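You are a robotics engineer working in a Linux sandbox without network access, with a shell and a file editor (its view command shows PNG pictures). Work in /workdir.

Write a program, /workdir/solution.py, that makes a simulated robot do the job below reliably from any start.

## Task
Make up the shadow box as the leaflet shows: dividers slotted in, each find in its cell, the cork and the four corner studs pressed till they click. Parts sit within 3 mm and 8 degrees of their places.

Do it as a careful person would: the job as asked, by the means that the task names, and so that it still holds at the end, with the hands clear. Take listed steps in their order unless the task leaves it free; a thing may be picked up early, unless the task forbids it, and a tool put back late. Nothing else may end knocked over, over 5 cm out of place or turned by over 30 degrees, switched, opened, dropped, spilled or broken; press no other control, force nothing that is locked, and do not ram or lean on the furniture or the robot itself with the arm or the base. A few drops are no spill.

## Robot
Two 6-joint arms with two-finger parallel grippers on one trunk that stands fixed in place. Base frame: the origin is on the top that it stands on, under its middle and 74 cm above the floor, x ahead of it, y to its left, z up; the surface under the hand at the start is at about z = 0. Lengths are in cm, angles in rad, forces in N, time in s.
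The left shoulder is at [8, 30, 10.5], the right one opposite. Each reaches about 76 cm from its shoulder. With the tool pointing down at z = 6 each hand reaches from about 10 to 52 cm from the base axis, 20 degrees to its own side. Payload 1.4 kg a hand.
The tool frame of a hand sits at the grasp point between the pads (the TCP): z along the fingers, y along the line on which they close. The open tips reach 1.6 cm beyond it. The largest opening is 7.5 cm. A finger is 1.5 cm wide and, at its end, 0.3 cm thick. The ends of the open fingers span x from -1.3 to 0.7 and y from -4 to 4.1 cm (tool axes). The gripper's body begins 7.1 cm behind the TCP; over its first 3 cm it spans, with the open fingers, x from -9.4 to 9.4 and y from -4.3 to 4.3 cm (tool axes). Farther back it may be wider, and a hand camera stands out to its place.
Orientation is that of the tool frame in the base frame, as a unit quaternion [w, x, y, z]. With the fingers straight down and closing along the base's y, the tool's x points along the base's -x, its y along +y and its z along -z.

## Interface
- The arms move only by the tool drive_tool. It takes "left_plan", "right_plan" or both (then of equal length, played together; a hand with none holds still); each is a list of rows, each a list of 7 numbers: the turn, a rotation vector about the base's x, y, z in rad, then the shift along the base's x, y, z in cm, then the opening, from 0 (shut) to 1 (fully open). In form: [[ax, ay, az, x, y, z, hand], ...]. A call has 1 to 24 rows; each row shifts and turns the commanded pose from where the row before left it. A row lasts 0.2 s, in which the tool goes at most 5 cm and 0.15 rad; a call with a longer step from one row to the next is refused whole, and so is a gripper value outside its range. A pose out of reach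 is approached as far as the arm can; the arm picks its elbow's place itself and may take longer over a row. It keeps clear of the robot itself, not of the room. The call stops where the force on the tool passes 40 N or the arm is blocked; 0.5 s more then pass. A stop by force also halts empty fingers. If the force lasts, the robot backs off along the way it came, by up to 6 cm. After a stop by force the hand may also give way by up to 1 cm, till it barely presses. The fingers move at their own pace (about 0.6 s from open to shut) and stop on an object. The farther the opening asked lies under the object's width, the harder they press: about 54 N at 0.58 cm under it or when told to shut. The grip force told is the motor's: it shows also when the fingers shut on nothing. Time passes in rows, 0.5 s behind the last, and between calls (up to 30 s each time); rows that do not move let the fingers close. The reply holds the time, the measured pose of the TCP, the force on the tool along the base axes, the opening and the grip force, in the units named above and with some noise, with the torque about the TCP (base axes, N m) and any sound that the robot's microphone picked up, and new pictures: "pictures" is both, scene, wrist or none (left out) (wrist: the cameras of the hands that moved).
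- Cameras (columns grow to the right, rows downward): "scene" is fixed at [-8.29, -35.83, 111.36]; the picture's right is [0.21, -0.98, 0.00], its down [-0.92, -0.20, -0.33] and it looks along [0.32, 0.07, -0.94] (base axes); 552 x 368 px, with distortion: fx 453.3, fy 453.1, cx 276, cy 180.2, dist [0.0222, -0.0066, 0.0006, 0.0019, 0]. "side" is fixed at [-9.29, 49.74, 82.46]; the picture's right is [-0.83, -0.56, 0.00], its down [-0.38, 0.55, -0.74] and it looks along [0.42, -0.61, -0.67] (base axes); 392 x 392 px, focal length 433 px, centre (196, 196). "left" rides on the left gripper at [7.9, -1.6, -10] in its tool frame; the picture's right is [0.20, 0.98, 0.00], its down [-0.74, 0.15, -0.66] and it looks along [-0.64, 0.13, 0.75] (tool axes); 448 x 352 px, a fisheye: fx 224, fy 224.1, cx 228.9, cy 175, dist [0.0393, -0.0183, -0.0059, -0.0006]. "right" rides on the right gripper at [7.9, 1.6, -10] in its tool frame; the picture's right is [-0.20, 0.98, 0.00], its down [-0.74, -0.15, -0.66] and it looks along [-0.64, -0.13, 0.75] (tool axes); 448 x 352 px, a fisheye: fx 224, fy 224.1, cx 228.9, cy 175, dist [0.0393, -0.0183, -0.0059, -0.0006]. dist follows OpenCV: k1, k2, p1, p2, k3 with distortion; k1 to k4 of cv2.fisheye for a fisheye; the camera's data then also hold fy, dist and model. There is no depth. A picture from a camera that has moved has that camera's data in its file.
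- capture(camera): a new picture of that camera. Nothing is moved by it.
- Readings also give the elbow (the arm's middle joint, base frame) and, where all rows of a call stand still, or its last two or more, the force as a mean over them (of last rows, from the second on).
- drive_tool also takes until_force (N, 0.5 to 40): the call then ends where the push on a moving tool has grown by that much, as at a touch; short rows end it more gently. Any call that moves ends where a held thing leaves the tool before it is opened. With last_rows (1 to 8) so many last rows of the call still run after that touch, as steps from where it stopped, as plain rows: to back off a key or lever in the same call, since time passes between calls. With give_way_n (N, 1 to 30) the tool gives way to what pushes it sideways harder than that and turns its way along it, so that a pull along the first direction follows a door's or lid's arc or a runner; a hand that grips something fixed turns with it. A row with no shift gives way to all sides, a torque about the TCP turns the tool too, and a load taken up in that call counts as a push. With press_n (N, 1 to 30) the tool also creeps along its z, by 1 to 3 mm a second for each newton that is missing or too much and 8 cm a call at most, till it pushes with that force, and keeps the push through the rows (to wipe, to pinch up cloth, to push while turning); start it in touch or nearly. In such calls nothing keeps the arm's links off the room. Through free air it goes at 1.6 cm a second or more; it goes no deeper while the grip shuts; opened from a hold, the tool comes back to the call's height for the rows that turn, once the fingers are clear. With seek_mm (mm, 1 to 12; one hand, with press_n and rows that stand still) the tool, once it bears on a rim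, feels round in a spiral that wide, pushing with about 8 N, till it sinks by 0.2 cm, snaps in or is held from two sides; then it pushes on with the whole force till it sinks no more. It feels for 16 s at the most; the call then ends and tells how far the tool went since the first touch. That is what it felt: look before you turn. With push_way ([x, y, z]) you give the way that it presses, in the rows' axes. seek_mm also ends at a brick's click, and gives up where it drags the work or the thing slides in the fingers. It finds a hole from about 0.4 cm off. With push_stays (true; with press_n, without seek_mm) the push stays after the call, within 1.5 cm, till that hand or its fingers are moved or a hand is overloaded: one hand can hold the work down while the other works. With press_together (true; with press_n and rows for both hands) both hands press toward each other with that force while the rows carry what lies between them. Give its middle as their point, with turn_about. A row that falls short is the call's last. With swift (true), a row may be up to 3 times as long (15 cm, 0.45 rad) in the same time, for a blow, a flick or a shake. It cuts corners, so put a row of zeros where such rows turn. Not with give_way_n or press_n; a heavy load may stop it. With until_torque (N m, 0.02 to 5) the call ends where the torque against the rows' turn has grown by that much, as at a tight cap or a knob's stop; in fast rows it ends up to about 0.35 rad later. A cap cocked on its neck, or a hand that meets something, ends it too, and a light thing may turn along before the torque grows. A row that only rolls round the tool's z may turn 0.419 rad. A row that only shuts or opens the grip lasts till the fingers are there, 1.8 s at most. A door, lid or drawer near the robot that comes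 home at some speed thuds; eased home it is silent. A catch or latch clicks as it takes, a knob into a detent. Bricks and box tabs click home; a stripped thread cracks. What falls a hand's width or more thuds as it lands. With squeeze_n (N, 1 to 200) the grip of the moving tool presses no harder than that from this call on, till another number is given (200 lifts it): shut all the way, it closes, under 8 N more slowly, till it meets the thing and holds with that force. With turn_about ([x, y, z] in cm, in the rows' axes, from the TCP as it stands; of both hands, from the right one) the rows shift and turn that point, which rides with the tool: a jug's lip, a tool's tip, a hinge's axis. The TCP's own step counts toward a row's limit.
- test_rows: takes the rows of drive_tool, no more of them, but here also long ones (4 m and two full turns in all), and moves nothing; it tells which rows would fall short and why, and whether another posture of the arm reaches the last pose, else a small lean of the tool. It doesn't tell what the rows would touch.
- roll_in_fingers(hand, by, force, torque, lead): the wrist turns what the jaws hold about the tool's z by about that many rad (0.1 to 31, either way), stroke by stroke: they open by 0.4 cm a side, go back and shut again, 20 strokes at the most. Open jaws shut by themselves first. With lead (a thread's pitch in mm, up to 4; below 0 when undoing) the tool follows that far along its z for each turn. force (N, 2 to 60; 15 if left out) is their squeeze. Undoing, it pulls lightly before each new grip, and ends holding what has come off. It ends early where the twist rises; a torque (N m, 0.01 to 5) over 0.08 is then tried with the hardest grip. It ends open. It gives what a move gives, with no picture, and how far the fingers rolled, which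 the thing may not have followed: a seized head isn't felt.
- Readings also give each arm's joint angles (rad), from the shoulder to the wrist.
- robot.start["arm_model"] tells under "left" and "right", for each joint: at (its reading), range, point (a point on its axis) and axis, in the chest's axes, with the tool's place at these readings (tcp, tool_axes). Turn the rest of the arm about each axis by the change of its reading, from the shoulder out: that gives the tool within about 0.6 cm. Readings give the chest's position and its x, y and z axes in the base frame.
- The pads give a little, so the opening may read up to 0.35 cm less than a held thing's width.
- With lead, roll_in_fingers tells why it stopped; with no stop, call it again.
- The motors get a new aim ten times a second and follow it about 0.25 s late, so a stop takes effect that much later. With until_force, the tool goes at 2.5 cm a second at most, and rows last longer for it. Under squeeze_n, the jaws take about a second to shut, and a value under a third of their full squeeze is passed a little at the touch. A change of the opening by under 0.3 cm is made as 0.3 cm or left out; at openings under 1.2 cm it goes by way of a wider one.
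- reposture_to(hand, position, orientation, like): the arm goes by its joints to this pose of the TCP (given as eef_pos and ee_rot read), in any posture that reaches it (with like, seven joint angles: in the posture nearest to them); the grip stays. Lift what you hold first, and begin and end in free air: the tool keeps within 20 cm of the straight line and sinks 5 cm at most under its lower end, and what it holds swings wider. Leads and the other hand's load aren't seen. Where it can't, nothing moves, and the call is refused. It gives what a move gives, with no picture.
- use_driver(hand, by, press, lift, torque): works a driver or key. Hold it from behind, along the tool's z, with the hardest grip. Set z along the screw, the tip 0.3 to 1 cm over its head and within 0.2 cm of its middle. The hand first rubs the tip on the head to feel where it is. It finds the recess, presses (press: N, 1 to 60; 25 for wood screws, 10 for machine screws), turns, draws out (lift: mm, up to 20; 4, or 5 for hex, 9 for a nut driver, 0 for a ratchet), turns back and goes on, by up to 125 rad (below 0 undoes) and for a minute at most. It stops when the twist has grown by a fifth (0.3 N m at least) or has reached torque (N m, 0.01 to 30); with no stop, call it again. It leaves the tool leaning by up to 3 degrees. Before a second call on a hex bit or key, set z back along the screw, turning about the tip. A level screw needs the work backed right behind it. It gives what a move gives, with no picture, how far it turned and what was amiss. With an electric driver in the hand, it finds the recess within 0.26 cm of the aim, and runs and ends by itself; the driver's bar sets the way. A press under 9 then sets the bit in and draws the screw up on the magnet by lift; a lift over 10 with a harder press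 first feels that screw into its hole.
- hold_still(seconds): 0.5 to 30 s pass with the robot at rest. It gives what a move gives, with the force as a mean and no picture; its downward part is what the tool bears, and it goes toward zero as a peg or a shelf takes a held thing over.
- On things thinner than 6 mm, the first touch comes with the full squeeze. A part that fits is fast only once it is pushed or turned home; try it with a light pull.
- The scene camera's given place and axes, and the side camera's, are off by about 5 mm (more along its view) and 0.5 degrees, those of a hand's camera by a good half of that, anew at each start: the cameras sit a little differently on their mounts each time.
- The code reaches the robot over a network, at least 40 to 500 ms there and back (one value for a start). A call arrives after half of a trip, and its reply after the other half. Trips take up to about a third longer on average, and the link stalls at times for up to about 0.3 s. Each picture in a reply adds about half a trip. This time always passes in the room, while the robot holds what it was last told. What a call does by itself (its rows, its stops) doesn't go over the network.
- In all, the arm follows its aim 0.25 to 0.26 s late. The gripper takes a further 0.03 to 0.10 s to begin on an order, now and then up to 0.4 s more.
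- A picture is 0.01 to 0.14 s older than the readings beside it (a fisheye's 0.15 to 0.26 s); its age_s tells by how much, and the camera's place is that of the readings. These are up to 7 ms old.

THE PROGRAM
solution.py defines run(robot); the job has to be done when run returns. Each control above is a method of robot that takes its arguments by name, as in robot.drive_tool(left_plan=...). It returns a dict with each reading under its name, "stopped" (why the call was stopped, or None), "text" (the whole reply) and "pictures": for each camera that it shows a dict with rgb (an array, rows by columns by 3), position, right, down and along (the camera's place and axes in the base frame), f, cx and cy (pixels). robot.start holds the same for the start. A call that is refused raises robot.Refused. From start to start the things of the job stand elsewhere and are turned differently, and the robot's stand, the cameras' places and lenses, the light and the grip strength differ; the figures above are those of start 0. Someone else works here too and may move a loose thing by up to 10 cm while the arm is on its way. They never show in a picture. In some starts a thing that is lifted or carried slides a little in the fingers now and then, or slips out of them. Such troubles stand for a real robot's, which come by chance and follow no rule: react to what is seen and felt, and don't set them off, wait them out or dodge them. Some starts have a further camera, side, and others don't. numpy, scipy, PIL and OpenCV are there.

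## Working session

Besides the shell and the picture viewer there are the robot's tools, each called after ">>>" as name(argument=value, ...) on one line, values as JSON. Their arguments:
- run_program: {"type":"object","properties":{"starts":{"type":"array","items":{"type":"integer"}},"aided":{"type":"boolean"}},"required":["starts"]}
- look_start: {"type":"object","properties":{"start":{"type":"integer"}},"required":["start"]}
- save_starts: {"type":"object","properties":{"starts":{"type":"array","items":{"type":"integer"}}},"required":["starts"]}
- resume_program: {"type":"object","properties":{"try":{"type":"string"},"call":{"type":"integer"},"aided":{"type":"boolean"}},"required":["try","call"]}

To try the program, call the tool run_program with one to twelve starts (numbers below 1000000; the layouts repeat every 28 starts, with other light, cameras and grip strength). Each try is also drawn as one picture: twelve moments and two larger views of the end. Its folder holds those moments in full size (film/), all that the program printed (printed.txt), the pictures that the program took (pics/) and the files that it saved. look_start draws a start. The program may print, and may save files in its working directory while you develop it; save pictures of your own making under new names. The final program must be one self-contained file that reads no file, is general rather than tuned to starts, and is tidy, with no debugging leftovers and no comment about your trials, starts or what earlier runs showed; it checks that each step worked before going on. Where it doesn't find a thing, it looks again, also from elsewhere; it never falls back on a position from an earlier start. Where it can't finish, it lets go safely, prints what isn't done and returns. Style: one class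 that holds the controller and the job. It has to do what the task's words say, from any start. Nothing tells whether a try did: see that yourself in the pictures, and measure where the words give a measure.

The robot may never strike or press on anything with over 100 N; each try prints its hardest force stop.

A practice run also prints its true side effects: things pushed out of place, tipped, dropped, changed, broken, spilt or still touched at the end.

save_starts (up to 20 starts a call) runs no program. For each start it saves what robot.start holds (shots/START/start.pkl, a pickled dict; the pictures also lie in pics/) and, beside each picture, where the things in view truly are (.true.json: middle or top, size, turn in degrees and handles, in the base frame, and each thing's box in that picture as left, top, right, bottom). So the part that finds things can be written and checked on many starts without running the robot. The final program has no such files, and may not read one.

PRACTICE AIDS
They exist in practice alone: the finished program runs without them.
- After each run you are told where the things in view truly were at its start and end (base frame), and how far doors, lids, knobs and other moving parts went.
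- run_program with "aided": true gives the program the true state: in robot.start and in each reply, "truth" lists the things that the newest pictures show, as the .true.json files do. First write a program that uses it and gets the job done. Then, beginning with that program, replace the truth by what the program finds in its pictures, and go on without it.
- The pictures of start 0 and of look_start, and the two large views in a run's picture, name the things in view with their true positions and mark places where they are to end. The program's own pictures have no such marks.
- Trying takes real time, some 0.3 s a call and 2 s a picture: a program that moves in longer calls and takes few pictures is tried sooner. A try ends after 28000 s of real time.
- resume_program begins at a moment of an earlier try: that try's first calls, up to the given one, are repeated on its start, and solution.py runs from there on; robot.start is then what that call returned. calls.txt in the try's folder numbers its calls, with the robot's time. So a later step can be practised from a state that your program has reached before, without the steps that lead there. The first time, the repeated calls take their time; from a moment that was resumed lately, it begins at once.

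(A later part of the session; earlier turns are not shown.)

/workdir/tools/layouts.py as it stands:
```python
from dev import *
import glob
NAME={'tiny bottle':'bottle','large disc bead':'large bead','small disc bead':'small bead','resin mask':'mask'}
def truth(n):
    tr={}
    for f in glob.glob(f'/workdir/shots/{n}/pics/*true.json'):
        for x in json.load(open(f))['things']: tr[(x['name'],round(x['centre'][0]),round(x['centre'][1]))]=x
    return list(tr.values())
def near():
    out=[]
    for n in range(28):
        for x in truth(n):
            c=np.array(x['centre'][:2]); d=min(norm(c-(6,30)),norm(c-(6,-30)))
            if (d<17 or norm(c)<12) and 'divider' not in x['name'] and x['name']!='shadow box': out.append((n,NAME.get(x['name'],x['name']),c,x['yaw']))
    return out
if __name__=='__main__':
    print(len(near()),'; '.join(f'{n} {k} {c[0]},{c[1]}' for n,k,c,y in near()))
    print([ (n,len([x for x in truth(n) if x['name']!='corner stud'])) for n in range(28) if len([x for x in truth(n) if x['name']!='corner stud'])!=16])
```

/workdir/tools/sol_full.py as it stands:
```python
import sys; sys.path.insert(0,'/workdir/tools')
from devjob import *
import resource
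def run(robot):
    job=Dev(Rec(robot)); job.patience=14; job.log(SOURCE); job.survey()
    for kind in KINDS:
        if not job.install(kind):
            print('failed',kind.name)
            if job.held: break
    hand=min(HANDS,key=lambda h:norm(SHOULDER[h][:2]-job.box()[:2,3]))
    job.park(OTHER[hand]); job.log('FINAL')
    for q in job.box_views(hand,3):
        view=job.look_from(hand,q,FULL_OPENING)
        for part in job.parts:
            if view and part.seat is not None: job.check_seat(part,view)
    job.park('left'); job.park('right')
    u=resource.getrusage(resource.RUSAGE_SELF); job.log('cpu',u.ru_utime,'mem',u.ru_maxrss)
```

```bash
cd /workdir; cat src/n_find.py src/o_plan.py src/p_pick.py
```

```text
    # ---- finding the parts

    def open_table(self, spots, margin):
        """Which spots (x, y) lie on the table, at least margin from its edge, the box, the leaflet and the robot."""
        points = np.c_[spots.reshape(-1, 2), np.zeros(spots.size // 2)]
        in_box = abs(apply(inverse(self.box()), points)[:, :2]) - (BOX_LENGTH, BOX_WIDTH)
        gaps = [norm(np.maximum(in_box, 0), axis=1) + np.minimum(in_box.max(1), 0), leaflet_gap(apply(inverse(self.leaflet), points)),
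                *[distance - points[:, :2] @ (x, y) for x, y, distance in self.table], distance_to(FEET, points + (0, 0, 0.1))]
        return (np.min(gaps, 0) > margin).reshape(spots.shape[:-1])

    def ground(self, kind, where):
        """The height of what a part stands on there: the rack's plate or the table."""
        on_rack = distance_to(RACK, apply(inverse(self.rack) @ levelled(where, 0.25), kind.face * (1, 1, 0)))
        return PLATE * (kind.racked and np.mean(on_rack < 0) > 0.25)

    def others_in(self, view, but=None):
        """The models that may hide something in a view, with their poses in the camera's axes."""
        return [(solid, inverse(view.camera) @ where) for solid, where in self.obstacles(but) if solid is not RACK and solid is not FEET]

    def measure(self, part, view, where, reach, turn, height_spread=0.15):
        """Fit a part that stands within reach of a pose, turned by up to turn. The rating goes from 0 to 1."""
        kind, expected = part.kind, inverse(view.camera) @ where
        others = [(solid, T) for solid, T in self.others_in(view, part)
                  if 1 < norm(T[:3, 3] - expected[:3, 3]) < solid.reach + kind.radius + 6]
        turn = min(turn, kind.period / 2)
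        turns = np.linspace(-turn, turn, 2 * round(turn * kind.radius / 0.2) + 1)
        spread = [0.5, 0.5, height_spread, 0.008, 0.008, 0.1 if kind.period else 1e-4]
        starts = scan(view, kind.solid, expected, reach, turns if len(turns) > 1 else [0], 0.15, others)[:3]
        if kind.racked and norm(expected[:3, 3]) < 23:
            starts += [start @ pose((x, 0, 0)) for start in starts[:1] for x in np.linspace(-0.75, 0.75, 10)]
        fits = [fit(view, kind.solid, start, spread, (2.5, 2, 2, 1.5), others=others) for start in starts]
        for found in fits:
            found.rating = found.share * looks_like(kind, view, found.pose)
            if not kind.racked and not self.in_box(where):
                found.rating *= stands_on_table(kind, view, found.pose, others)
            found.place = view.camera @ found.pose
        return max(fits, key=lambda found: found.rating, default=Record(rating=0.0, place=where))

    def sights_of(self, kind, where, views):
        """The views that show a part at this pose, the best first."""
        points = apply(where, np.c_[kind.around[::7], kind.around[::7, 0] * 0 + kind.height / 2])
        rated = [(self.shows(view.camera, view, points).mean() ** 2 / norm(view.camera[:3, 3] - where[:3, 3]), view) for view in views]
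        return [view for merit, view in sorted(rated, key=lambda pair: -pair[0]) if merit > 0.003]

    def rate_candidate(self, part, where, views):
        """The rating and the pose of a part near this pose, by the views that show it best."""
        kind = part.kind
        where = levelled(where, self.ground(kind, where))
        found = [self.measure(part, view, where, 1.2 + kind.radius / 8, np.pi if kind.radius < 3 else 0.05)
                 for view in self.sights_of(kind, where, views)[:3]]
        if not found:
            return 0.0, where
        best = max(found, key=lambda each: each.rating)
        agreeing = sum(each.rating for each in found if norm(each.place[:2, 3] - best.place[:2, 3]) < 1)
        return (best.rating + agreeing / len(found)) / 2 * (1.6 if kind.solid.drawn else 1), levelled(best.place, where[2, 3])

    def assign(self, parts, rated):
        """Put the parts at the best of the rated poses that are free. Returns the least of their ratings."""
        ratings = []
        for part in parts:
            part.pose = None
        for rating, where in sorted(rated, key=lambda pair: -pair[0]):
            body = apply(where, parts[0].kind.face * (1, 1, 0.5))
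            if len(ratings) < len(parts) and rating > GLIMPSED and np.mean(self.gap_to_things(body) < 0.2) < 0.15:
                parts[len(ratings)].pose = where
                ratings.append(rating)
        return ratings[-1] if len(ratings) == len(parts) else 0.0

    def search(self, parts, views, centre=None):
        """Look for these parts of one kind in the views, round a place or all over. Returns the least rating."""
        kind = parts[0].kind
        if centre is None:
            grid = np.stack(np.meshgrid(np.arange(-12, 76, 0.3), np.arange(-86, 86, 0.3), indexing="ij"), -1)
        else:
            steps = np.arange(-13 - kind.radius, 13 + kind.radius, 0.3)
            grid = np.stack(np.meshgrid(steps, steps, indexing="ij"), -1) + centre[:2, 3]
        allowed = self.open_table(grid, 0)
        for wrong_kind, spot in self.mirages:
            allowed &= (wrong_kind is not kind) | (norm(grid - spot, axis=2) > 1.5)
        tried, rated, least = [], [], 0.0
        for some in [views] + [views[i::4] for i in range(4) if len(views) > max(i, 1)]:
            for where in find_candidates(kind, some, grid, allowed, 2 * len(parts) + 3):
                if all(norm(where[:2, 3] - other[:2, 3]) > 1 for other in tried):
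                    tried.append(where)
                    self.assign(parts, [])
                    rated.append(self.rate_candidate(parts[0], where, views))
                    least = self.assign(parts, rated)
                    if least > 0.72 and len(tried) > 2 * len(parts) - 1:
                        return least
            if least > 0.62:
                break
        return least

    def take_stock(self, views):
        """Find every loose part whose place isn't known."""
        for kind in sorted(KINDS, key=lambda each: -each.radius):
            wanted = [part for part in self.parts if part.kind is kind and self.place_of(part) is None]
            if wanted:
                self.search(wanted, views)

    # ---- planning

    def stance(self, hand, part, where, grip):
        """The best way for the hand to stand at a part at this pose, spun as the part allows, or None.

        The hand comes from straight above or, where the robot's body is in the way, slantwise along the fingers' width.
        """
        kind, in_box, options = part.kind, self.in_box(where), []
        blank = self.blank_view(hand, grip.width) if in_box else None
        for spin in kind.spins:
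            T = where @ spin @ grip.pose
            low = self.angles_for(hand, raised(T, -0.3))
            slack = guard_gap(low, grip.width + 1.3) if joint_margin(low) > 0.04 else -1
            for lead in (0, 3, -3) if slack > -0.5 else ():
                lift = np.array([lead * T[1, 1], -lead * T[0, 1], CARRY_HEIGHT - where[2, 3]])
                high = self.angles_for(hand, shifted(T, lift + (0, 0, 0.3)))
                margin = min(joint_margin(low), joint_margin(high))
                least = min(slack, guard_gap(high, grip.width + 1.3)) if margin > 0.04 else -1
                if least > -0.5:
                    cost = 0.06 / margin + 0.15 * low[5] ** 2 + 0.5 * (low[4] - np.pi / 2) ** 2 + 3 * max(0.0, 1.5 - least) ** 2
                    cost += 0.1 * abs(lead) + sum(price for side, q, price in self.shunned if side == hand and norm(q - low) < 0.3)
                    if in_box:
                        cost += 0.3 / (0.03 + self.shows(T @ self.mount(hand), blank, apply(self.box(), CELL_POINTS)).mean())
                    options.append(Record(cost=cost, spin=spin, low=T, lift=lift, ends=(low, high), tight=least < 1.5))
                if in_box or kind.racked or self.held or least > 1.2 or (margin <= 0.04 and slack > 3):
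                    break
        best = None
        for option in sorted(options, key=lambda each: each.cost):
            if option.cost > (best.cost if best else UNREACHABLE):
                break
            room = min(self.clearance(hand, q, PARKED, loaded=False) for q in option.ends)
            if room > 0.2:
                self.fit_fingers(option, part, grip, in_box)
                option.cost += max(0.0, 1.5 - room) + (0 if in_box else 3 * self.hidden_share(hand, option.low, kind, where))
                best = cheapest([best, option.cost < UNREACHABLE and option])
        return best

    def fit_fingers(self, stance, part, grip, in_box):
        """Give a stance the opening that best keeps the fingers off other things, and add what that costs."""
        choices = []
        for spare, price in ((2.0, 3 * stance.tight), (1.3, 0.2), (0.8, 0.6)):
            fingers = apply(stance.low, finger_cloud(grip.width + spare))
            if stance.lift[:2].any():
                fingers = np.vstack([fingers + stance.lift * share for share in (0, 0.2, 0.4)])
            gap = self.gap_to_things(fingers, part).min()
            choices.append((price + 3 * max(0.0, 0.45 - gap) if gap > (0.05 if in_box else 0.2) else UNREACHABLE, grip.width + spare))
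            if gap > 0.45 and price < 1:
                break
        stance.cost, stance.opening = stance.cost + min(choices)[0], min(choices)[1]

    def hidden_share(self, hand, T, kind, where):
        """How much of a part the box hides from the camera of a tool at this pose."""
        back = inverse(self.box())
        return hides(BOX, (back @ T @ self.mount(hand))[:3, 3], apply(back @ where, kind.face[::3] * (1, 1, 0.7))).mean()

    def known_stance(self, hand, part, where, grip):
        key = hand, id(part), where.tobytes(), id(grip)
        if key not in self.stances:
            self.stances[key] = self.stance(hand, part, where, grip)
        return self.stances[key]

    def plans_between(self, part, source, targets, hands=HANDS):
        """The best plan that takes a part from the source pose to one of the target poses with one hand, or None."""
        best = None
        for grip in GRIPS[part.kind.name]:
            if best and best.cost < grip.price + 1.5:
                break
            for hand in hands:
                pick = self.known_stance(hand, part, source, grip)
                if pick and not (best and best.cost < grip.price + pick.cost + 0.3):
                    for index, target in enumerate(targets):
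                        put = self.known_stance(hand, part, target, grip)
                        best = cheapest([best, put and Record(
                            cost=grip.price + pick.cost + put.cost, part=part, hand=hand, pick=pick, width=grip.width,
                            grip=pick.spin @ grip.pose, index=index, target=target, seat=None)])
        return best

    def free_seats(self, kind):
        return [seat for seat in kind.goals if not any(part.seat is seat for part in self.parts)]

    def direct_plan(self, part, source):
        seats = self.free_seats(part.kind)
        plan = self.plans_between(part, source, [self.box() @ seat for seat in seats])
        if plan:
            plan.seat = seats[plan.index]
        return plan

    def free_spots(self, part):
        """Spots (x, y) on the table with room for the part and the fingers."""
        spots = GRID[::2, ::2].reshape(-1, 2)
        spots = spots[self.open_table(spots, part.kind.radius + 2.5)]
        return spots[self.gap_to_things(np.c_[spots, np.full(len(spots), 0.25)], part) > min(5.9, part.kind.radius + 2.5)]

    def relay_plan(self, part):
        """A plan that sets a part down on the table where it can be taken on to its seat, or None."""
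        kind, seat, spots = part.kind, self.box() @ self.free_seats(part.kind)[0], self.free_spots(part)
        options, plans = [], []
        for first in HANDS:
            for second in HANDS:
                ends = ((first, part.pose), (second, seat))
                reaches = [norm(where[:2, 3] - SHOULDER[hand][:2]) for hand, where in ends]
                strain = sum((np.maximum(reach - 42, 0) / 4) ** 2 + (norm(spots - SHOULDER[hand][:2], axis=1) - np.clip(reach, 28, 40)) ** 2 / 30
                             for (hand, _), reach in zip(ends, reaches))
                options += [(strain[i], first, spots[i]) for i in np.argsort(strain)[:12] if max(reaches) < 68]
        for _, hand, spot in sorted(options, key=lambda option: option[0]):
            for yaw in np.arange(0, kind.period, np.pi / 4) if kind.period > 1 else [0]:
                where = flat_pose(*spot, yaw)
                plan = self.plans_between(part, part.pose, [where], [hand])
                onward = plan and self.direct_plan(part, where)
                if onward:
                    plan.cost += onward.cost + 1
                    plans.append(plan)
            if len(plans) > 8 or any(plan.cost < 7 for plan in plans):
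                break
        return cheapest(plans)

    def plan_for(self, parts):
        """The best next move for one of these parts of one kind."""
        self.stances.clear()
        plan = cheapest(self.direct_plan(part, part.pose) for part in parts)
        return plan if plan and plan.cost < 7 else cheapest([plan, *map(self.relay_plan, parts)])

    # ---- picking up

    def hover(self, hand, stance, grip=None):
        """Go above a stance and take a picture; None where the arm doesn't get there."""
        self.park(OTHER[hand])
        view = self.look_from(hand, self.angles_for(hand, shifted(stance.low, stance.lift)), grip, stance.ends[:1])
        if view is None and (self.held is None or self.holding()):
            self.shun(hand, stance, UNREACHABLE)
        return view

    def shun(self, hand, stance, price):
        """Make a stance that didn't work, and those like it, dearer."""
        self.shunned.append((hand, stance.ends[0], price))

    def approach(self, parts):
        """Plan the next move for one of these parts and go above it. Returns the plan with a picture, or None."""
        for _ in range(10):
            plan = self.plan_for(parts)
            if plan is None:
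                break
            plan.view = self.hover(plan.hand, plan.pick, plan.pick.opening)
            if plan.view:
                return plan
        return None

    def sight(self, part, view):
        """Check in a near view that a part and its neighbours stand where they were seen. Tells whether the part does."""
        seen = False
        for each in self.parts:
            if each.pose is not None and norm(each.pose[:2, 3] - part.pose[:2, 3]) < (7 if each.kind.radius < 3 else 0.1):
                found = self.measure(each, view, each.pose, 2.0, np.pi if each.kind.radius < 3 else 0.08)
                twins = [other.pose for other in self.parts if other.kind is each.kind and other is not each and other.pose is not None]
                if found.rating > FOUND and all(norm(twin[:2, 3] - found.place[:2, 3]) > 1 for twin in twins):
                    each.pose = levelled(found.place, found.place[2, 3] if each.kind.racked else each.pose[2, 3])
                    seen |= each is part
        return seen

    def feel_table(self, hand, T):
        """Let the fingers or what they hold down on the table, expected at tool pose T. Returns how much higher it lies, or None."""
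        if not self.settle(hand, raised(T, 1.1), 0.3):
            return None
        for depth in (0.55, 1.0, 1.45):
            moved = self.glide(hand, raised(T, -depth), step=0.5, still=1, picture=True)
            height = self.tool(hand)[2, 3] - T[2, 3]
            if height + depth > 0.3 or not moved:
                return height if moved or height < 0.3 else None
        return None

    def rise(self, hand, lead=(0, 0), **options):
        """Go up, and aside by lead, till the fingers and what they hold are clear of what lies on the table."""
        T, height = shifted(self.tool(hand), (*lead, 0)), CARRY_HEIGHT
        lowest = (T @ self.held.pose)[2, 3] if self.held else apply(T, TIP_CORNERS)[:, 2].min()
        while lowest < height and joint_margin(self.angles_for(hand, raised(T, height - lowest))) < 0.01:
            T = shifted(T, np.r_[SHOULDER[hand][:2] - T[:2, 3], 0] * 0.01)
            height -= 0.05
        options = {"step": 1.6, **options}
        if lowest >= height or self.glide(hand, raised(T, height - lowest), **options):
            return True
        away = T[:2, 3] - min([(0, 0), *[SHOULDER[side][:2] for side in HANDS]], key=lambda foot: norm(T[:2, 3] - foot))
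        return not self.reply["stopped"] and self.glide(hand, shifted(T, (*away * 2.5 / norm(away), height - lowest)), **options)

    def pick_up(self, plan):
        """From above the plan's part, take it in the fingers and lift it. Tells whether it is held."""
        hand, part, kind, planned = plan.hand, plan.part, plan.part.kind, plan.part.pose
        if not self.sight(part, plan.view):
            self.shun(hand, plan.pick, 1)
            self.look_again(part, plan.view)
            return False
        where = part.pose = min((part.pose @ spin for spin in kind.spins), key=lambda T: abs(offset(planned, T)[5]))
        if self.gap_to_things(apply(where @ plan.grip, finger_cloud(plan.pick.opening)), part).min() < 0.1 - 0.1 * self.in_box(where) \
                or (abs(offset(planned, where)) > (1.5, 1.5, 1, 1, 1, 0.2)).any():
            return False
        where = self.straddle(plan, where)
        if where is not None and self.settle(hand, where @ plan.grip, 0.1, upright=1) and self.close_on(plan, where):
            part.pose = None
            self.rise(hand, plan.pick.lift[:2], step=0.9 if kind.racked else 1.6, still=1, picture=True)
            if self.holding():
                self.fit_held(self.look(hand))
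            return self.holding()
        self.shun(hand, plan.pick, 2)
        self.drive(hand, grip=plan.pick.opening)
        self.rise(hand, plan.pick.lift[:2])
        return False

    def straddle(self, plan, where):
        """Bring the open fingers down beside a part seen at this pose. Returns its pose as felt and seen there, or None."""
        hand, part, kind = plan.hand, plan.part, plan.part.kind
        by_touch = not kind.racked and not self.in_box(where)
        if by_touch:
            height = self.feel_table(hand, raised(where @ plan.grip, -kind.band[0]))
            if height is None:
                return None
            sight = plan.view.camera[:3, 3] - where[:3, 3]
            where = shifted(where, height * sight / sight[2])
        elif not self.settle(hand, raised(where @ plan.grip, 0.3), 0.15):
            return None
        found = self.measure(part, self.look(hand), where, 0.6 + 0.4 * by_touch, 0.05, 0.02 if by_touch else 0.1)
        if found.rating > GLIMPSED:
            where = levelled(found.place, (where if by_touch else found.place)[2, 3])
        between = abs(offset(self.tool(hand), where @ plan.grip)[1]) < (plan.pick.opening - plan.width) / 2 + 0.25
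        return where if between and (found.rating > GLIMPSED or by_touch) else None

    def close_on(self, plan, where):
        """Shut the fingers on a part at this pose. Tells whether they hold something of its width."""
        hand, kind = plan.hand, plan.part.kind
        self.drive(hand, grip=0, still=2, squeeze_n=200 if kind.pressed or kind.racked else 25)
        ideal = inverse(plan.grip)
        shift = (inverse(self.tool(hand)) @ where)[:3, 3] - ideal[:3, 3]
        self.held = Record(part=plan.part, hand=hand, width=plan.width, pose=shifted(ideal, shift * (1, 0, 1)), doubt=0.0)
        if not self.holding():
            self.held = None
        return self.held is not None

    def holding(self):
        width, opening = self.held.width, self.reply[self.held.hand + "_opening"]
        return max(0.1, width - 0.55) < opening < width + 0.3

    def lose(self):
        """Give up the part in the fingers, which has slipped out, and look for it below them."""
        hand, part = self.held.hand, self.held.part
        part.pose, self.held = levelled(self.tool(hand) @ self.held.pose), None
        self.rise(hand)
        self.drive(hand, grip=FULL_OPENING, still=2, squeeze_n=200, picture=True)
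        self.look_again(part, self.look(hand))

    def look_again(self, part, view):
        """Find a part that isn't where it was expected: in this view, then in new ones round that place."""
        expected = part.pose
        if self.search([part], [view], expected) < FOUND and not self.search([part], [view, *self.sweep(expected)], expected):
            self.mirages.append((part.kind, expected[:2, 3]))
            self.search([part], self.views)

    def look_everywhere(self):
        """Picture the table anew and look for all parts whose place isn't known."""
        self.views = self.sweep() or self.views
        self.take_stock(self.views)
```

```bash
cd /workdir; cat src/e_things.py; cat tools/devjob.py tools/sum.py
```

```text
# ------------------------------------------------------------------------------------------ the things

FLOOR, RIM = 0.66, 3.14
BOX_LENGTH, BOX_WIDTH, INNER_LENGTH, INNER_WIDTH = 12.9, 7.2, 11.8, 6.1  # all from the middle
CORNER_PINS = [(i * 12.35, j * 6.65) for i, j in ((-1, -1), (-1, 1), (1, 1), (1, -1))]


def cell(column, row):
    """The middle of a cell; columns count from the leaflet's left, row 1 is the far one and -1 the near one."""
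    return (column - 1.5) * 6, row * 3.15


def box_model():
    cones, blocks, lines = [], [], []

    def post(place, radius, bottom, top, rounded=False):
        cones.append((*place, radius, radius, bottom, top - rounded * radius * 0.6))
        lines.extend([circle(*place, radius, bottom, 0.4), circle(*place, radius * (0.7 if rounded else 1), top, 0.4)])

    def block(place, a, b, bottom, top):
        blocks.append((*place, a, b, bottom, top))
        lines.append(block_edges(*blocks[-1]))

    for place in (cell(0, 1), cell(3, -1)):
        post(place, 0.28, FLOOR, 2.52, rounded=True)
    for place in (cell(0, -1), cell(3, 1)):
        post(place, 0.79, FLOOR, 2.13)
        post(place, 0.285, 2.13, 4.1, rounded=True)
    post(cell(2, 1), 1.43, FLOOR, 1.29)
    lines.append(circle(*cell(2, 1), 1.06, 1.29, 0.4))
    post(cell(2, -1), 1.05, FLOOR, 1.56)
    post(cell(2, -1), 0.52, 1.56, 2.96, rounded=True)
    block(cell(1, 1), 0.79, 1.49, FLOOR, 2.31)
    block(cell(1, 1), 0.27, 0.77, 2.31, 2.78)
    block(cell(1, -1), 1.48, 2.59, FLOOR, 2.46)
    lines.append(rectangle(*cell(1, -1), 1.14, 2.26, 2.46))
    cones += [(*place, 0.17, 0.17, RIM, 3.7) for place in CORNER_PINS]
    lines.append(rectangle(0, 0, BOX_LENGTH, BOX_WIDTH, RIM))
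    for side in (-1, 1):
        blocks += [(side * 12.35, 0, 0.55, BOX_WIDTH, 0, RIM), (0, side * 6.65, BOX_LENGTH, 0.55, 0, RIM)]
        for x in (-9, -3, 3, 9):
            lines += [rectangle(x * 1.004, side * 3.19, 2.68, 2.87, FLOOR, 0.75),
                      line((x - 2.5, side * INNER_WIDTH, RIM), (x + 2.5, side * INNER_WIDTH, RIM), 0.6)]
        for other in (-1, 1):
            x, y = side * INNER_LENGTH, side * INNER_WIDTH
            lines += [line((x, other * 0.5, RIM), (x, other * 5.8, RIM), 0.6),
                      line((x, other * 0.23, 1), (x, other * 0.23, RIM), 0.7)]
            lines += [line((slot + other * 0.23, y, 1), (slot + other * 0.23, y, RIM), 0.7) for slot in (-6, 0, 6)]
    return model(cones, blocks, lines)


def open_fingers_model():
    """The outline of the fully open fingers as a hand's camera sees them, in the tool's axes."""
    lines = []
    for side in (-1, 1):
        outer, knee, shoulder, back, middle, root, tip, tip_end = (
            (x, side * (FULL_OPENING / 2 + y), z) for x, y, z in
            ((0.63, 0.298, 1.3), (0.66, 0.731, -1.25), (0.678, 2.192, -4.8), (-0.504, -0.018, 1.5),
             (-3.264, 0.097, -1.6), (-5.355, 0.249, -4), (0.522, 0, 1.6), (0.522, 0.12, 1.6)))
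        lines += [line(outer, knee, 0.3), line(knee, shoulder), line(back, middle), line(middle, root, 0.7),
                  line(tip, tip_end, 0.04)]
    return model(lines=lines)


def fingers_model(opening):
    """The fingers and the front of the gripper's body as blocks, in the tool's axes."""
    levels, backs, thicknesses = np.array(FINGER_SECTIONS)[::-1].T
    blocks = [(-4.3, 0, 5.1, 4.3, -11, -6.5)]
    for z in np.arange(TIP, -6.5, -0.45):
        back, thickness = np.interp(z - 0.3, levels, backs), np.interp(z - 0.3, levels, thicknesses)
        blocks += [((0.66 + back) / 2, side * (opening + thickness) / 2, (0.66 - back) / 2, thickness / 2, z - 0.45, z)
                   for side in (-1, 1)]
    return model(blocks=blocks)


def rack_model():
    clips = [(i * 4, y + j * 0.53, 0.78, 0.27, PLATE, 1.2) for i in (-1, 1) for j in (-1, 1) for y in (-6.75, -2.25, 2.25, 6.75)]
    return model(blocks=[(0, 0, RACK_WIDTH, RACK_LENGTH, 0, PLATE), *clips])


def divider_model(half_length, notches, from_top):
    """A strip that stands on its edge along x, notched to half its height."""
    open_side, whole_side, middle = (2.55, 0.03, 1.27) if from_top else (0.03, 2.55, 1.3)
    ends = [-half_length, *[x + side * 0.26 for x in notches for side in (-1, 1)], half_length]
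    corners, blocks = [], [(0, 0, half_length, 0.205, *sorted((whole_side, middle)))]
    for a, b in zip(ends[::2], ends[1::2]):
        corners += [(a, middle), (a, open_side), (b, open_side), (b, middle)]
        blocks.append(((a + b) / 2, 0, (b - a) / 2, 0.205, 0.03, 2.55))
    corners[0], corners[-1] = (-half_length, whole_side), (half_length, whole_side)
    lines = []
    for (x, z), (next_x, next_z) in zip(corners, corners[1:] + corners[:1]):
        lines += [line((x, y, z), (next_x, y, next_z), 0.7 if z == next_z else 0.25) for y in (-0.205, 0.205)]
        lines.append(line((x, -0.16, z), (x, 0.16, z), 0.05))
    return model(blocks=blocks, lines=lines)


def disc_model(radius):
    return turned_model([(radius, radius, 0.03, 0.77)], [(radius, 0.03), (radius, 0.77), (0.36, 0.77)])


def cog_model(teeth, radius, half_tooth):
    tooth = [(radius - 0.23, -half_tooth), (radius, -half_tooth), (radius, half_tooth), (radius - 0.23, half_tooth)]
    corners = [corner for k in range(teeth) for corner in tooth @ flat_pose(0, 0, -2 * np.pi * (k + 0.6) / teeth)[:2, :2]]
    return model([(0, 0, radius - 0.05, radius - 0.05, 0, 0.78)], lines=[outline(corners, 0.78, 1), circle(0, 0, 0.36, 0.78, 0.22)])


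def domino_model():
    pips = [circle(i * 0.55, j * 1.1 + i * 0.55, 0.165, 0.86) for i in (-1, 0, 1) for j in (-1, 1)]
    block = (0, 0, 1.085, 2.18, 0.03, 0.86)
    return model(blocks=[block], lines=[block_edges(*block, 0.3), *pips])


def mask_model():
    """The mask with its hair toward y: the strokes of its outline, ears, face, brows, eyes, nose, hair and mouth."""
    strokes = [[(0, 2.22), (0.34, 2.01), (0.69, 1.68), (0.95, 1.16), (1.1, 0.51), (1.08, -0.49), (1.03, -0.97),
                (0.82, -1.44), (0.52, -1.87), (0, -2.21)],
               [(1.27, 0.08), (1.45, -0.19), (1.47, -0.52), (1.28, -0.92), (1.1, -0.98)],
               [(0.54, 1.5), (0.71, 0.91), (0.79, 0.36), (0.78, -0.89), (0.6, -1.39), (0.43, -1.77)],
               [(0, -0.06), (0.35, 0.33), (0.72, 0.33)], [(0.17, -0.2), (0.52, -0.13), (0.7, 0)],
               [(0.13, -0.3), (0.13, -0.87), (0.24, -1.13), (0, -1.25)], [(0, 0.55), (0.37, 0.9), (0.6, 0.89)],
               [(0, 1.52), (0.55, 1.62)], [(0, -1.52), (0.3, -1.57), (0, -1.77)]]
    lines = [outline(np.multiply(stroke, (side, 1)), 0.88, 0.22, closed=False) for stroke in strokes for side in (-1, 1)]
    return model([(0, y, 0.8, 0.8, 0, 0.87) for y in (-1.45, 1.45)],
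                 [(0, 0, 1.12, 1.4, 0, 0.87), (0, -0.42, 1.5, 0.45, 0, 0.87)], lines, drawn=True)


PLATE, RACK_LENGTH, RACK_WIDTH = 0.5, 8.5, 5.5
FEET = model([(0, 0, 5, 5, 0, 4)], [(6, y, 3.6, 10.1, 0, 0.2) for y in (-30, 30)])  # of the mast and the arms
BOX, RACK, OPEN_FINGERS = box_model(), rack_model(), open_fingers_model()
SPOOL = turned_model([(1.17, 1.17, 0, 0.33), (1.14, 1.14, 0.33, 2.47), (1.17, 1.17, 2.47, 2.8)],
                     [(1.17, 0), (1.17, 2.47), (1.17, 2.8), (0.355, 2.8)])
BOTTLE = turned_model([(0.98, 0.98, 0, 2.05), (0.776, 0.776, 2.05, 2.75), (0.837, 0.837, 2.75, 3.03)],
                      [(0.98, 0), (0.776, 2.31), (0.837, 3.03), (0.574, 3.04)])
CORK = turned_model([(0.38, 0.6, 0, 0.4), (0.7, 0.78, 0.4, 1.4)], [(0.38, 0), (0.7, 0.4), (0.78, 1.4)])
THIMBLE = turned_model([(0.96, 0.6, 0, 2.14)], [(0.96, 0), (0.605, 2.14)])
STUD = turned_model([(0.62, 0.62, 0, 0.56)], [(0.62, 0)], dome=(0.62, 0.56, 0.42))


def kind_of(name, solid, colours, goals, entry, band, holds, period=0.0, pressed=False, play=0.1, bright=False):
    """A kind of part.

    Its colour, as (warmth, greenness), lies between a pale and a strong one; a bright part is lighter than the table.
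    Its goals are its bottom's poses in the box. It meets what takes it at the height entry, where it may be off by play.
    The fingers take it by the band between two heights, at one of its holds (width, x, y, the tool's yaw).
    Its period is the least turn that leaves it as it was; a round part has none.
    """
    width = holds[0][0]
    height = sum(solid.dome[1:]) if solid.dome else solid.lines[:, 2].max()
    steps = np.arange(-90, 91) * 0.15
    plane = np.stack(np.meshgrid(steps, steps[70:111], [0]), -1).reshape(-1, 3)
    tall = (0, 0, 0, 0, -9, 9)
    gap = distance_to(model(solid.cones + tall, solid.blocks + tall), plane)
    spins = [flat_pose(0, 0, turn) for turn in np.arange(0, 2 * np.pi - 0.01, period or 15 * DEG)]
    return Record(name=name, solid=solid, colours=np.array(colours), goals=goals, entry=entry, band=band, holds=holds, period=period,
                  spins=spins, pressed=pressed, play=play, bright=bright, racked=width < 1, height=height,
                  radius=norm(plane[gap < 0.1], axis=1).max(), face=plane[gap < -min(0.3, 0.35 * width)] + (0, 0, height),
                  around=plane[(gap > 0.35) & (gap < 0.8), :2])


def in_cell(column, row, z):
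    return [flat_pose(*cell(column, row), 0, z)]


def across(width, teeth=np.inf):
    """The one hold of a round part; on a cog it puts two teeth against each finger."""
    return [(width, 0, 0, 2 * np.pi * 0.1 / teeth + np.pi / 2)]


WOOD = (0.4, 0.07), (0.6, 0.09)
KINDS = [  # in the leaflet's order
    kind_of("long divider", divider_model(12.13, (-6, 0, 6), True), WOOD, [flat_pose(0, 0, 0, FLOOR)], RIM, (1.3, 2.55),
            [(0.4, -4.2, 0, 0), (0.4, 1.6, 0, 0)], np.pi, play=0.05),
    kind_of("short divider", divider_model(6.41, (0,), False), WOOD, [flat_pose(x, 0, np.pi / 2, FLOOR) for x in (-6, 0, 6)],
            RIM, (1.3, 2.55), [(0.4, -2.2, 0, 0)], np.pi, play=0.05),
    kind_of("bottle", BOTTLE, ((-0.35, -0.07), (-1.3, -0.11)), in_cell(2, 1, FLOOR), 1.29, (1.0, 2.0), across(2.0), play=0.05),
    kind_of("teal spool", SPOOL, ((-0.7, 0.34), (-1.05, 0.51)), in_cell(3, -1, FLOOR), 2.52, (1.5, 2.8), across(2.35)),
    kind_of("red spool", SPOOL, ((0.8, -0.37), (1.25, -0.54)), in_cell(0, 1, FLOOR), 2.52, (1.5, 2.8), across(2.35)),
    kind_of("cork", CORK, ((0.62, 0.12), (0.8, 0.12)), in_cell(2, 1, FLOOR + 2.6), FLOOR + 3.1, (0.7, 1.4), across(1.6), pressed=True),
    kind_of("large bead", disc_model(1.46), ((0.5, -0.02), (1.5, 0.11)), in_cell(0, -1, 2.13), 4.1, (0.1, 0.8), across(3.0)),
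    kind_of("large cog", cog_model(14, 1.66, 0.18), ((0.5, 0.14), (1.0, 0.29)), in_cell(3, 1, 2.13), 4.1, (0.1, 0.8),
            across(3.35, 14), 2 * np.pi / 14),
    kind_of("small bead", disc_model(1.0), ((0.0, 0.28), (0.12, 0.55)), in_cell(0, -1, 2.93), 4.1, (0.15, 0.8), across(2.1)),
    kind_of("small cog", cog_model(10, 1.12, 0.16), ((-0.08, 0.01), (0.0, 0.02)), in_cell(3, 1, 2.93), 4.1, (0.15, 0.8),
            across(2.25, 10), 2 * np.pi / 10, bright=True),
    kind_of("thimble", THIMBLE, ((-0.08, 0.02), (0.06, 0.04)), in_cell(2, -1, 1.56), 2.96, (0.3, 1.1), across(1.75)),
    kind_of("domino", domino_model(), ((-0.07, 0.02), (0.18, 0.04)), in_cell(1, -1, 2.2), 2.42, (0.35, 0.9),
            [(2.2, 0, 0, np.pi / 2), (4.4, 0, 0, 0)], np.pi, bright=True),
    kind_of("mask", mask_model(), ((0.05, 0.01), (0.24, 0.02)), in_cell(1, 1, 2.31), 2.78, (0.1, 0.9),
            [(3.1, 0, -0.37, -np.pi / 2), (3.1, 0, -0.37, np.pi / 2), (4.5, 0, 0, 0), (4.5, 0, 0, np.pi)], 2 * np.pi),
    kind_of("corner stud", STUD, ((0.5, 0.17), (1.35, 0.38)), [flat_pose(*pin, 0, RIM) for pin in CORNER_PINS], 3.7, (0.15, 0.6),
            across(1.25), pressed=True)]
LEANS = np.array([0, 10, -10, 20, -20, 30, -30, 38, -38, 45]) * DEG
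CELL_POINTS = np.array([(x, y, 2) for x in np.linspace(-12, 12, 7) for y in (-6, 0, 6)])
PAD = np.array([(x, 0, z) for z in np.arange(TIP, -1.3, -0.05) for x in np.arange(0.63, -3, -0.05)
                if x > np.interp(z, (-1.25, TIP), (-3.0, -0.5))])


def hold_pose(kind, hold, lean, aside=0.0):
    """The tool's pose in a part's axes: the fingers' lowest corner at the foot of its band, the pads' middle aside from the hold."""
    T = tool_pose((0, 0, 0), 0, lean)
    pad = apply(T, PAD)
    lift = kind.band[0] - pad[:, 2].min()
    touching = pad[pad[:, 2] + lift < min(kind.band[1], kind.band[0] + 0.8)]
    return flat_pose(*hold[1:]) @ shifted(T, (aside - touching[:, 0].mean(), 0, lift))


def grips_of(kind):
    """All ways to grip a part, the handiest first; each has a width, a price and the tool's pose in the part's axes."""
    grips = [Record(width=hold[0], pose=hold_pose(kind, hold, lean, aside),
                    price=4 * lean ** 2 + 4 * abs(aside) + 1.5 * (hold[0] > kind.holds[0][0]))
             for hold in kind.holds for lean in LEANS for aside in ((0,) if kind.racked or lean > 0.55 else (0, 0.55, -0.55))]
    return sorted(grips, key=lambda grip: grip.price)


GRIPS = {kind.name: grips_of(kind) for kind in KINDS}
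LEAFLET_WIDTH, LEAFLET_HEIGHT, LEAFLET_LEAN = 21.0, 28.0, 30 * DEG  # half the width; the height along its slope


def leaflet_gap(points):
    """The distance of points from the leaflet and its stand; its foot lies along y and it leans toward x."""
    x, y, z = points.T
    sin, cos = np.sin(LEAFLET_LEAN), np.cos(LEAFLET_LEAN)
    gaps = np.stack([np.maximum(z * sin - x * cos, x - 22), abs(y) - LEAFLET_WIDTH, z - LEAFLET_HEIGHT * cos])
    return norm(np.maximum(gaps, 0), axis=0) + np.minimum(gaps.max(0), 0)


# logging subclass for practice runs
from dev import *
def f(a,n=2): return '['+' '.join(f'%.{n}f'%x for x in np.ravel(a))+']'
class Dev(ShadowBoxJob):
    target=None
    def log(s,*a):
        with open('log.txt','a') as o: print(f"#{s.robot.n} t{s.reply['time']:.0f}",*a,file=o)
    def snap(s,name):
        d={k:v for k,v in s.__dict__.items() if k not in('robot','views','reply','lastbox','stances')}
        d['parts']=[Record(**{**vars(p),'kind':Record(name=p.kind.name)}) for p in s.parts]
        if s.held: d['held']=Record(**{**vars(s.held),'part':[i for i,p in enumerate(s.parts) if p is s.held.part][0]})
        pickle.dump(d,open(f'snap_{s.robot.n}_{name}.pkl','wb'))
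    def drive(s,hand,poses=(),**k):
        ok=super().drive(hand,poses,**k)
        extra=[l for l in s.reply['text'].split('\n') if not l.startswith(('left_','right_','chest','time','left joints','right joints','stops so far'))]
        if not ok or extra: s.log('drive',ok,s.reply['stopped'],extra)
        return ok
    def miss(s,hand):
        if not(s.held and s.target is not None and s.seen is not None): return ''
        T=s.tool(hand); P=T@s.held.pose; G=s.seen@s.target; d=flat_pose(0,0,-yaw_of(T))[:3,:3]@(P[:3,3]-G[:3,3])
        return 'miss '+f(d)+' %.0f'%(offset(G,P)[5]*1e3)
    def settle(s,hand,T,tol,*a,**k):
        n=s.robot.n; ok=super().settle(hand,T,tol,*a,**k); h=s.tool(hand)
        s.log(' settle',ok,'n',s.robot.n-n,'err',f(h[:3,3]-T[:3,3]),s.miss(hand)); return ok
    def glide(s,hand,T,push=0,**k):
        ok=super().glide(hand,T,push,**k); s.log(' glide',sys._getframe(1).f_code.co_name,push or '','err',f(s.tool(hand)[:3,3]-T[:3,3]),'F',f(s.reply[hand+'_force'],0),s.miss(hand)); return ok
    def calibrate(s,close):
        ok=super().calibrate(close); s.log('calibrate',ok,len(close),f(s.state[BOX_STATE])); return ok
    def take_stock(s,views):
        super().take_stock(views); s.log('STOCK missing',[p.kind.name for p in s.parts if s.place_of(p) is None]); s.snap('stock')
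    def plan_for(s,parts):
        p=super().plan_for(parts); s.snap('plan')
        s.log('PLAN',*( (p.part.kind.name,p.hand,'lean %.0f'%(np.arcsin(norm(p.grip[:2,2]))/DEG),'cost %.1f'%p.cost,'w%.1f/%.1f lead %.0f gap %.1f'%(p.width,p.pick.opening,norm(p.pick.lift[:2]),min(guard_gap(q,p.pick.opening) for q in p.pick.ends)),'from',f(p.part.pose[:2,3],0),'to',f(p.target[:2,3],0),'relay' if p.seat is None else '') if p else [None])); return p
    def measure(s,part,view,where,*a,**k):
        r=super().measure(part,view,where,*a,**k)
        if sys._getframe(1).f_code.co_name in('sight','pick_up'): s.log(' measure',part.kind.name,'%.2f'%r.rating,f(offset(where,r.place)[[0,1,2,5]]))
        return r
    def feel_table(s,hand,T):
        h=super().feel_table(hand,T); s.log(' table',h and round(h,2)); return h
    def close_on(s,plan,where):
        ok=super().close_on(plan,where); s.log(' close',ok,s.reply[plan.hand+'_opening'],s.reply[plan.hand+'_finger_force'],f(offset(inverse(plan.grip),s.held.pose)[:3]) if ok else ''); s.snap('close'); return ok
    def fit_held(s,view):
        b=s.held.pose; ok=super().fit_held(view); r=s.held.last; s.log(' held merit %.2f n %d'%(r.merit,r.count),f(s.held.pose[:3,3]-b[:3,3]),f(offset(b,s.held.pose)[3:]*1e3,0),'SLID' if s.held.doubt else '',s.miss(view.hand))
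        s.pic(view,'held',[(s.held.part.kind.solid,r.pose,())]); return ok
    def bear_on(s,e):
        super().bear_on(e); s.log(' BLOCKED excess %.2f'%e,s.miss(s.held.hand))
    def fit_box(s,view,others=(),**k):
        r=super().fit_box(view,others,**k)
        if sys._getframe(1).f_code.co_name=='fitted':
            o=offset(s.box(),s.camera(view.hand,view.q)@r.pose); s.log(' box share %.2f n %d'%(r.share,r.count),f(o[:3]),f(o[3:]*1e3,0)); s.lastbox=(BOX,r.pose,others)
        return r
    def sight_box(s,view):
        s.seen=super().sight_box(view); return s.seen
    def pic(s,view,name,items):
        with open('fits.pkl','ab') as o: pickle.dump((s.robot.n,name,view.hand,view.gripper,items+[getattr(s,'lastbox',None)]),o)
    def check_seat(s,part,view):
        c=super().check_seat(part,view)
        s.log('SEATED',part.kind.name,*(('rating %.2f share %.2f n %d'%(c.rating,c.share,c.count),f(c.miss[:3]),f(c.miss[3:]*1e3,0)) if c else ()))
        if c: s.pic(view,'seated',[(part.kind.solid,c.pose,())])
        return c
    def insert(s,seat,box):
        s.target=seat; ok=super().insert(seat,box); s.log('insert',ok,s.miss(s.held.hand)); s.target=None; return ok
    def pick_up(s,plan):
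        ok=super().pick_up(plan); s.log('pick',ok); return ok
for _n in 'lose look_again look_everywhere set_down find_box_again deliver'.split():
    def _w(s,*a,_n=_n,**k):
        if _n!='deliver': s.log(_n.upper())
        r=getattr(ShadowBoxJob,_n)(s,*a,**k)
        if _n!='deliver' or not r: s.log(' ',_n,'->',r)
        return r
    setattr(Dev,_n,_w)
class Abort(Exception): pass
_old=Dev.log
def _log(s,*a):
    _old(s,*a)
    if a and a[0] in ('LOSE','LOOK_EVERYWHERE','SET_DOWN','LOOK_AGAIN','FIND_BOX_AGAIN'):
        s.troubles=getattr(s,'troubles',0)+1
        if s.troubles>getattr(s,'patience',99): raise Abort()
Dev.log=_log
# sum.py RUN : one compact line per move from the logs
import sys,re,glob
def moves(path):
    out=[];cur=None
    for l in open(path):
        m=re.match(r'#(\d+) t(\d+) (.*)',l.rstrip())
        if not m: continue
        n,t,s=int(m[1]),int(m[2]),m[3].strip()
        if s.startswith('PLAN') or s.startswith('FINAL'): cur=[n,s,[]]; out.append(cur)
        elif cur: cur[2].append(s)
        elif s.startswith(('STOCK','calibrate')): out.append([n,s,[]])
    return out
def brief(ev):
    o=[];taps=0
    for s in ev:
        if s.startswith('BLOCKED'): taps+=1
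        if 'SLID' in s and 'slid' not in o: o.append('slid')
        if s.startswith('drive False'): o.append('X:'+s[12:75])
        if 'thud' in s: o.append('thud')
        if s.startswith(('pick False','insert False','LOSE','LOOK_','SET_DOWN','FIND_BOX','deliver','close False','STOCK','set_down -> False','table None','MISPLACED','NOT DONE')): o.append(s.split(' miss')[0] if s.startswith('insert') else s[:60])
    if taps: o.append(f'taps{taps}')
    return o
if __name__=='__main__':
  for d in sorted(glob.glob(f'/workdir/runs/{sys.argv[1]}*')):
    if len(sys.argv)>2 and d.split('start')[1] not in sys.argv[2:]: continue
    print('==',d[14:]); last=None;rep=0
    for n,s,ev in moves(d+'/log.txt'):
        b=brief(ev)
        if s.startswith('calibrate True') or s=='STOCK missing []' or (s=='FINAL' and not b): continue
        if b or not any(e.startswith('SEATED') for e in ev):
            key=(s.split(' lean')[0],tuple(b))
            if key==last: rep+=1; continue
            if rep: print(f'   (+{rep} more)')
            last=key;rep=0; print(f' #{n}',s.replace('PLAN ',''),'|','; '.join(b)[:230])
    if rep: print(f'   (+{rep} more)')
```

```bash
cd /workdir; cp tools/sol_full.py solution.py; awk -F'[# ]' '$2>=160 && $2<=215' runs/019_start14/log.txt | cut -c1-140; cat tools/show.py
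```

```text
#160 t311  glide rise  err [-0.01 0.06 -0.16] F [-1 2 -1] 
#160 t311  box share 0.87 n 517 [0.07 0.07 0.22] [0 -7 -0]
#160 t311 SEATED short divider rating 0.95 share 0.95 n 36 [-0.04 0.03 -0.00] [7 -7 -0]
#160 t311 PLAN short divider left lean 20 cost 2.2 from [35 18] to [28 -14] 
#162 t314  measure short divider 0.81 [0.24 -0.12 -0.05 -0.00]
#164 t318  settle True n 2 err [0.03 -0.13 0.10] 
#165 t318  measure short divider 0.82 [0.09 0.01 -0.08 0.00]
#168 t324  settle True n 3 err [0.03 0.01 -0.04] 
#169 t325  close True 0.3 51.8 [-0.01 0.00 0.04]
#170 t328  glide rise  err [-0.09 0.09 -0.57] F [-1 -0 -1] 
#170 t328  held merit 0.68 n 35 [0.06 0.00 -0.03] [-0 4 -2]  
#170 t328 pick True
#172 t332  box share 0.88 n 532 [0.08 -0.21 0.01] [0 -3 -4]
#172 t332  held merit 0.89 n 44 [0.03 -0.00 -0.00] [1 -5 -1]  
#173 t334  settle True n 1 err [-0.12 0.10 -0.42] miss [0.16 -0.11 2.49] 3
#174 t334  box share 0.90 n 452 [-0.11 0.07 0.02] [1 -2 4]
#174 t334  held merit 0.75 n 36 [-0.06 -0.01 0.01] [0 7 -5]  miss [0.28 0.04 2.49] -7
#179 t343  settle True n 5 err [0.02 0.02 -0.23] miss [-0.01 -0.03 2.54] -2
#180 t344  glide insert  err [0.00 0.02 0.73] F [0 -3 4] miss [-0.01 0.00 2.46] -3
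#180 t344  BLOCKED excess -0.02 miss [-0.01 0.00 2.46] -3
#181 t344  box share 0.91 n 463 [-0.00 0.01 -0.02] [1 -4 1]
#181 t344  held merit 0.74 n 37 [0.12 -0.00 -0.04] [1 -1 3]  miss [0.10 -0.03 2.48] 1
#183 t348  settle True n 2 err [-0.02 -0.03 0.05] miss [0.02 0.03 2.83] -1
#184 t350  glide insert  err [0.08 -0.16 0.62] F [1 -2 3] miss [-0.13 0.17 2.37] -0
#184 t350  BLOCKED excess -0.11 miss [-0.13 0.17 2.37] -0
#185 t350  box share 0.88 n 450 [-0.01 -0.03 -0.02] [-1 -2 1]
#185 t350  held merit 0.81 n 40 [-0.04 -0.00 0.01] [-1 2 0]  miss [-0.20 0.18 2.39] -1
#190 t360  settle True n 5 err [-0.01 -0.03 0.07] miss [0.07 0.04 2.85] -2
#191 t361  glide insert  err [-0.03 0.03 0.58] F [0 -1 2] miss [0.09 -0.00 2.32] -0
#191 t361  BLOCKED excess -0.16 miss [0.09 -0.00 2.32] -0
#192 t361  box share 0.89 n 447 [-0.02 -0.00 -0.03] [0 -1 -0]
#192 t361  held merit 0.77 n 38 [-0.04 -0.01 0.00] [1 5 -3]  miss [0.06 0.03 2.36] -3
#195 t367  settle True n 3 err [-0.04 0.01 0.05] miss [-0.03 -0.00 2.83] -2
#196 t369  glide insert  err [-0.07 0.06 0.70] F [-1 -2 4] miss [0.01 -0.04 2.43] -2
#196 t369  BLOCKED excess -0.05 miss [0.01 -0.04 2.43] -2
#197 t369  box share 0.90 n 460 [0.01 0.01 -0.05] [-1 -1 -0]
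#197 t369  held merit 0.79 n 39 [0.08 0.00 -0.01] [-1 -8 2]  miss [0.09 -0.05 2.43] 1
#199 t373  settle True n 2 err [-0.04 -0.01 -0.01] miss [0.05 0.10 2.77] -3
#200 t374  glide insert  err [-0.05 -0.00 0.69] F [-0 -3 3] miss [0.04 0.10 2.43] -4
#200 t374  BLOCKED excess -0.05 miss [0.04 0.10 2.43] -4
#201 t374  box share 0.89 n 449 [0.03 0.03 -0.02] [1 -2 0]
#201 t374  held merit 0.89 n 44 [-0.02 0.00 0.00] [-1 2 -1]  miss [0.05 0.08 2.40] -5
#204 t380  settle True n 3 err [0.04 -0.02 -0.01] miss [-0.04 -0.06 2.76] -4
#205 t382  glide insert  err [0.11 -0.05 0.61] F [0 -2 3] miss [-0.13 -0.01 2.35] -2
#205 t382  BLOCKED excess -0.13 miss [-0.13 -0.01 2.35] -2
#206 t382  box share 0.91 n 455 [-0.03 -0.01 -0.02] [-1 -1 1]
#206 t382  held merit 0.71 n 35 [0.05 -0.00 -0.01] [-1 -4 0]  miss [-0.10 0.03 2.36] -2
#211 t392  settle True n 5 err [0.03 -0.06 0.10] miss [0.11 0.06 2.88] 0
#212 t393  glide insert  err [0.01 -0.01 0.58] F [-0 -3 4] miss [0.12 0.04 2.32] -2
#212 t393  BLOCKED excess -0.17 miss [0.12 0.04 2.32] -2
#213 t393  box share 0.88 n 447 [0.02 0.01 -0.02] [-1 -0 -3]
#213 t393  held merit 0.85 n 42 [0.00 0.00 -0.00] [-1 -0 1]  miss [0.12 0.01 2.32] 2
# show.py RUN out.png scale half n1 n2 ... : pictures of calls with the logged fits
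from dev import *
def fits(run):
    try: return calls(f'/workdir/runs/{run}/fits.pkl')
    except FileNotFoundError: return []
def picture(C,n):
    while not C[n][2].get('pictures'): n-=1
    return list(C[n][2]['pictures'].items())[0]
def shown(run,ns,s,half,box=True,marks=True):
    C=calls(f'/workdir/runs/{run}/calls.pkl'); F=fits(run); out=[]
    for n in ns:
        name,p=picture(C,n); v=Record(image=p['rgb'].astype(np.float32),lens=lens_of(p)); v.clear=np.full(v.image.shape[:2],255,np.uint8)
        im=cv2.resize(bgr(v),None,fx=s,fy=s,interpolation=cv2.INTER_CUBIC); c=project(v.lens,inverse(CAMERA[name])[:3,3]+[0,0,0]) if name in HANDS else (200,180)
        c=project(v.lens,apply(inverse(CAMERA[name]),[0,0,1.8]))
        for m,nm,hand,gr,items in F:
            if m==n and marks:
                v.clear=clear_pixels(v.lens,np.eye(4),np.empty((0,4)),gr)
                for it,col in zip(items,[(255,255,0),(0,255,255)]):
                    if it and (box or col[0]): draw(v,it[0],it[1],s,it[2],im,col,r=9)
                if nm=='seated': c=project(v.lens,items[0][1][:3,3])
        im=crop(im,c,s,half) if half else im[::-1,::-1].copy()
        cv2.putText(im,str(n),(3,14),0,.5,(255,255,255),1); out.append(im)
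    return out
if __name__=='__main__':
    run,s,half,cols=sys.argv[1],float(sys.argv[2]),int(sys.argv[3]),int(sys.argv[4])
    ims=shown(run,[int(a) for a in sys.argv[5:]],s,half,box=not os.environ.get('NOBOX'),marks=not os.environ.get('BARE'))
    while len(ims)%cols: ims.append(ims[0]*0)
    cv2.imwrite('/workdir/v/a.png',np.vstack([np.hstack(ims[i:i+cols]) for i in range(0,len(ims),cols)]))
```

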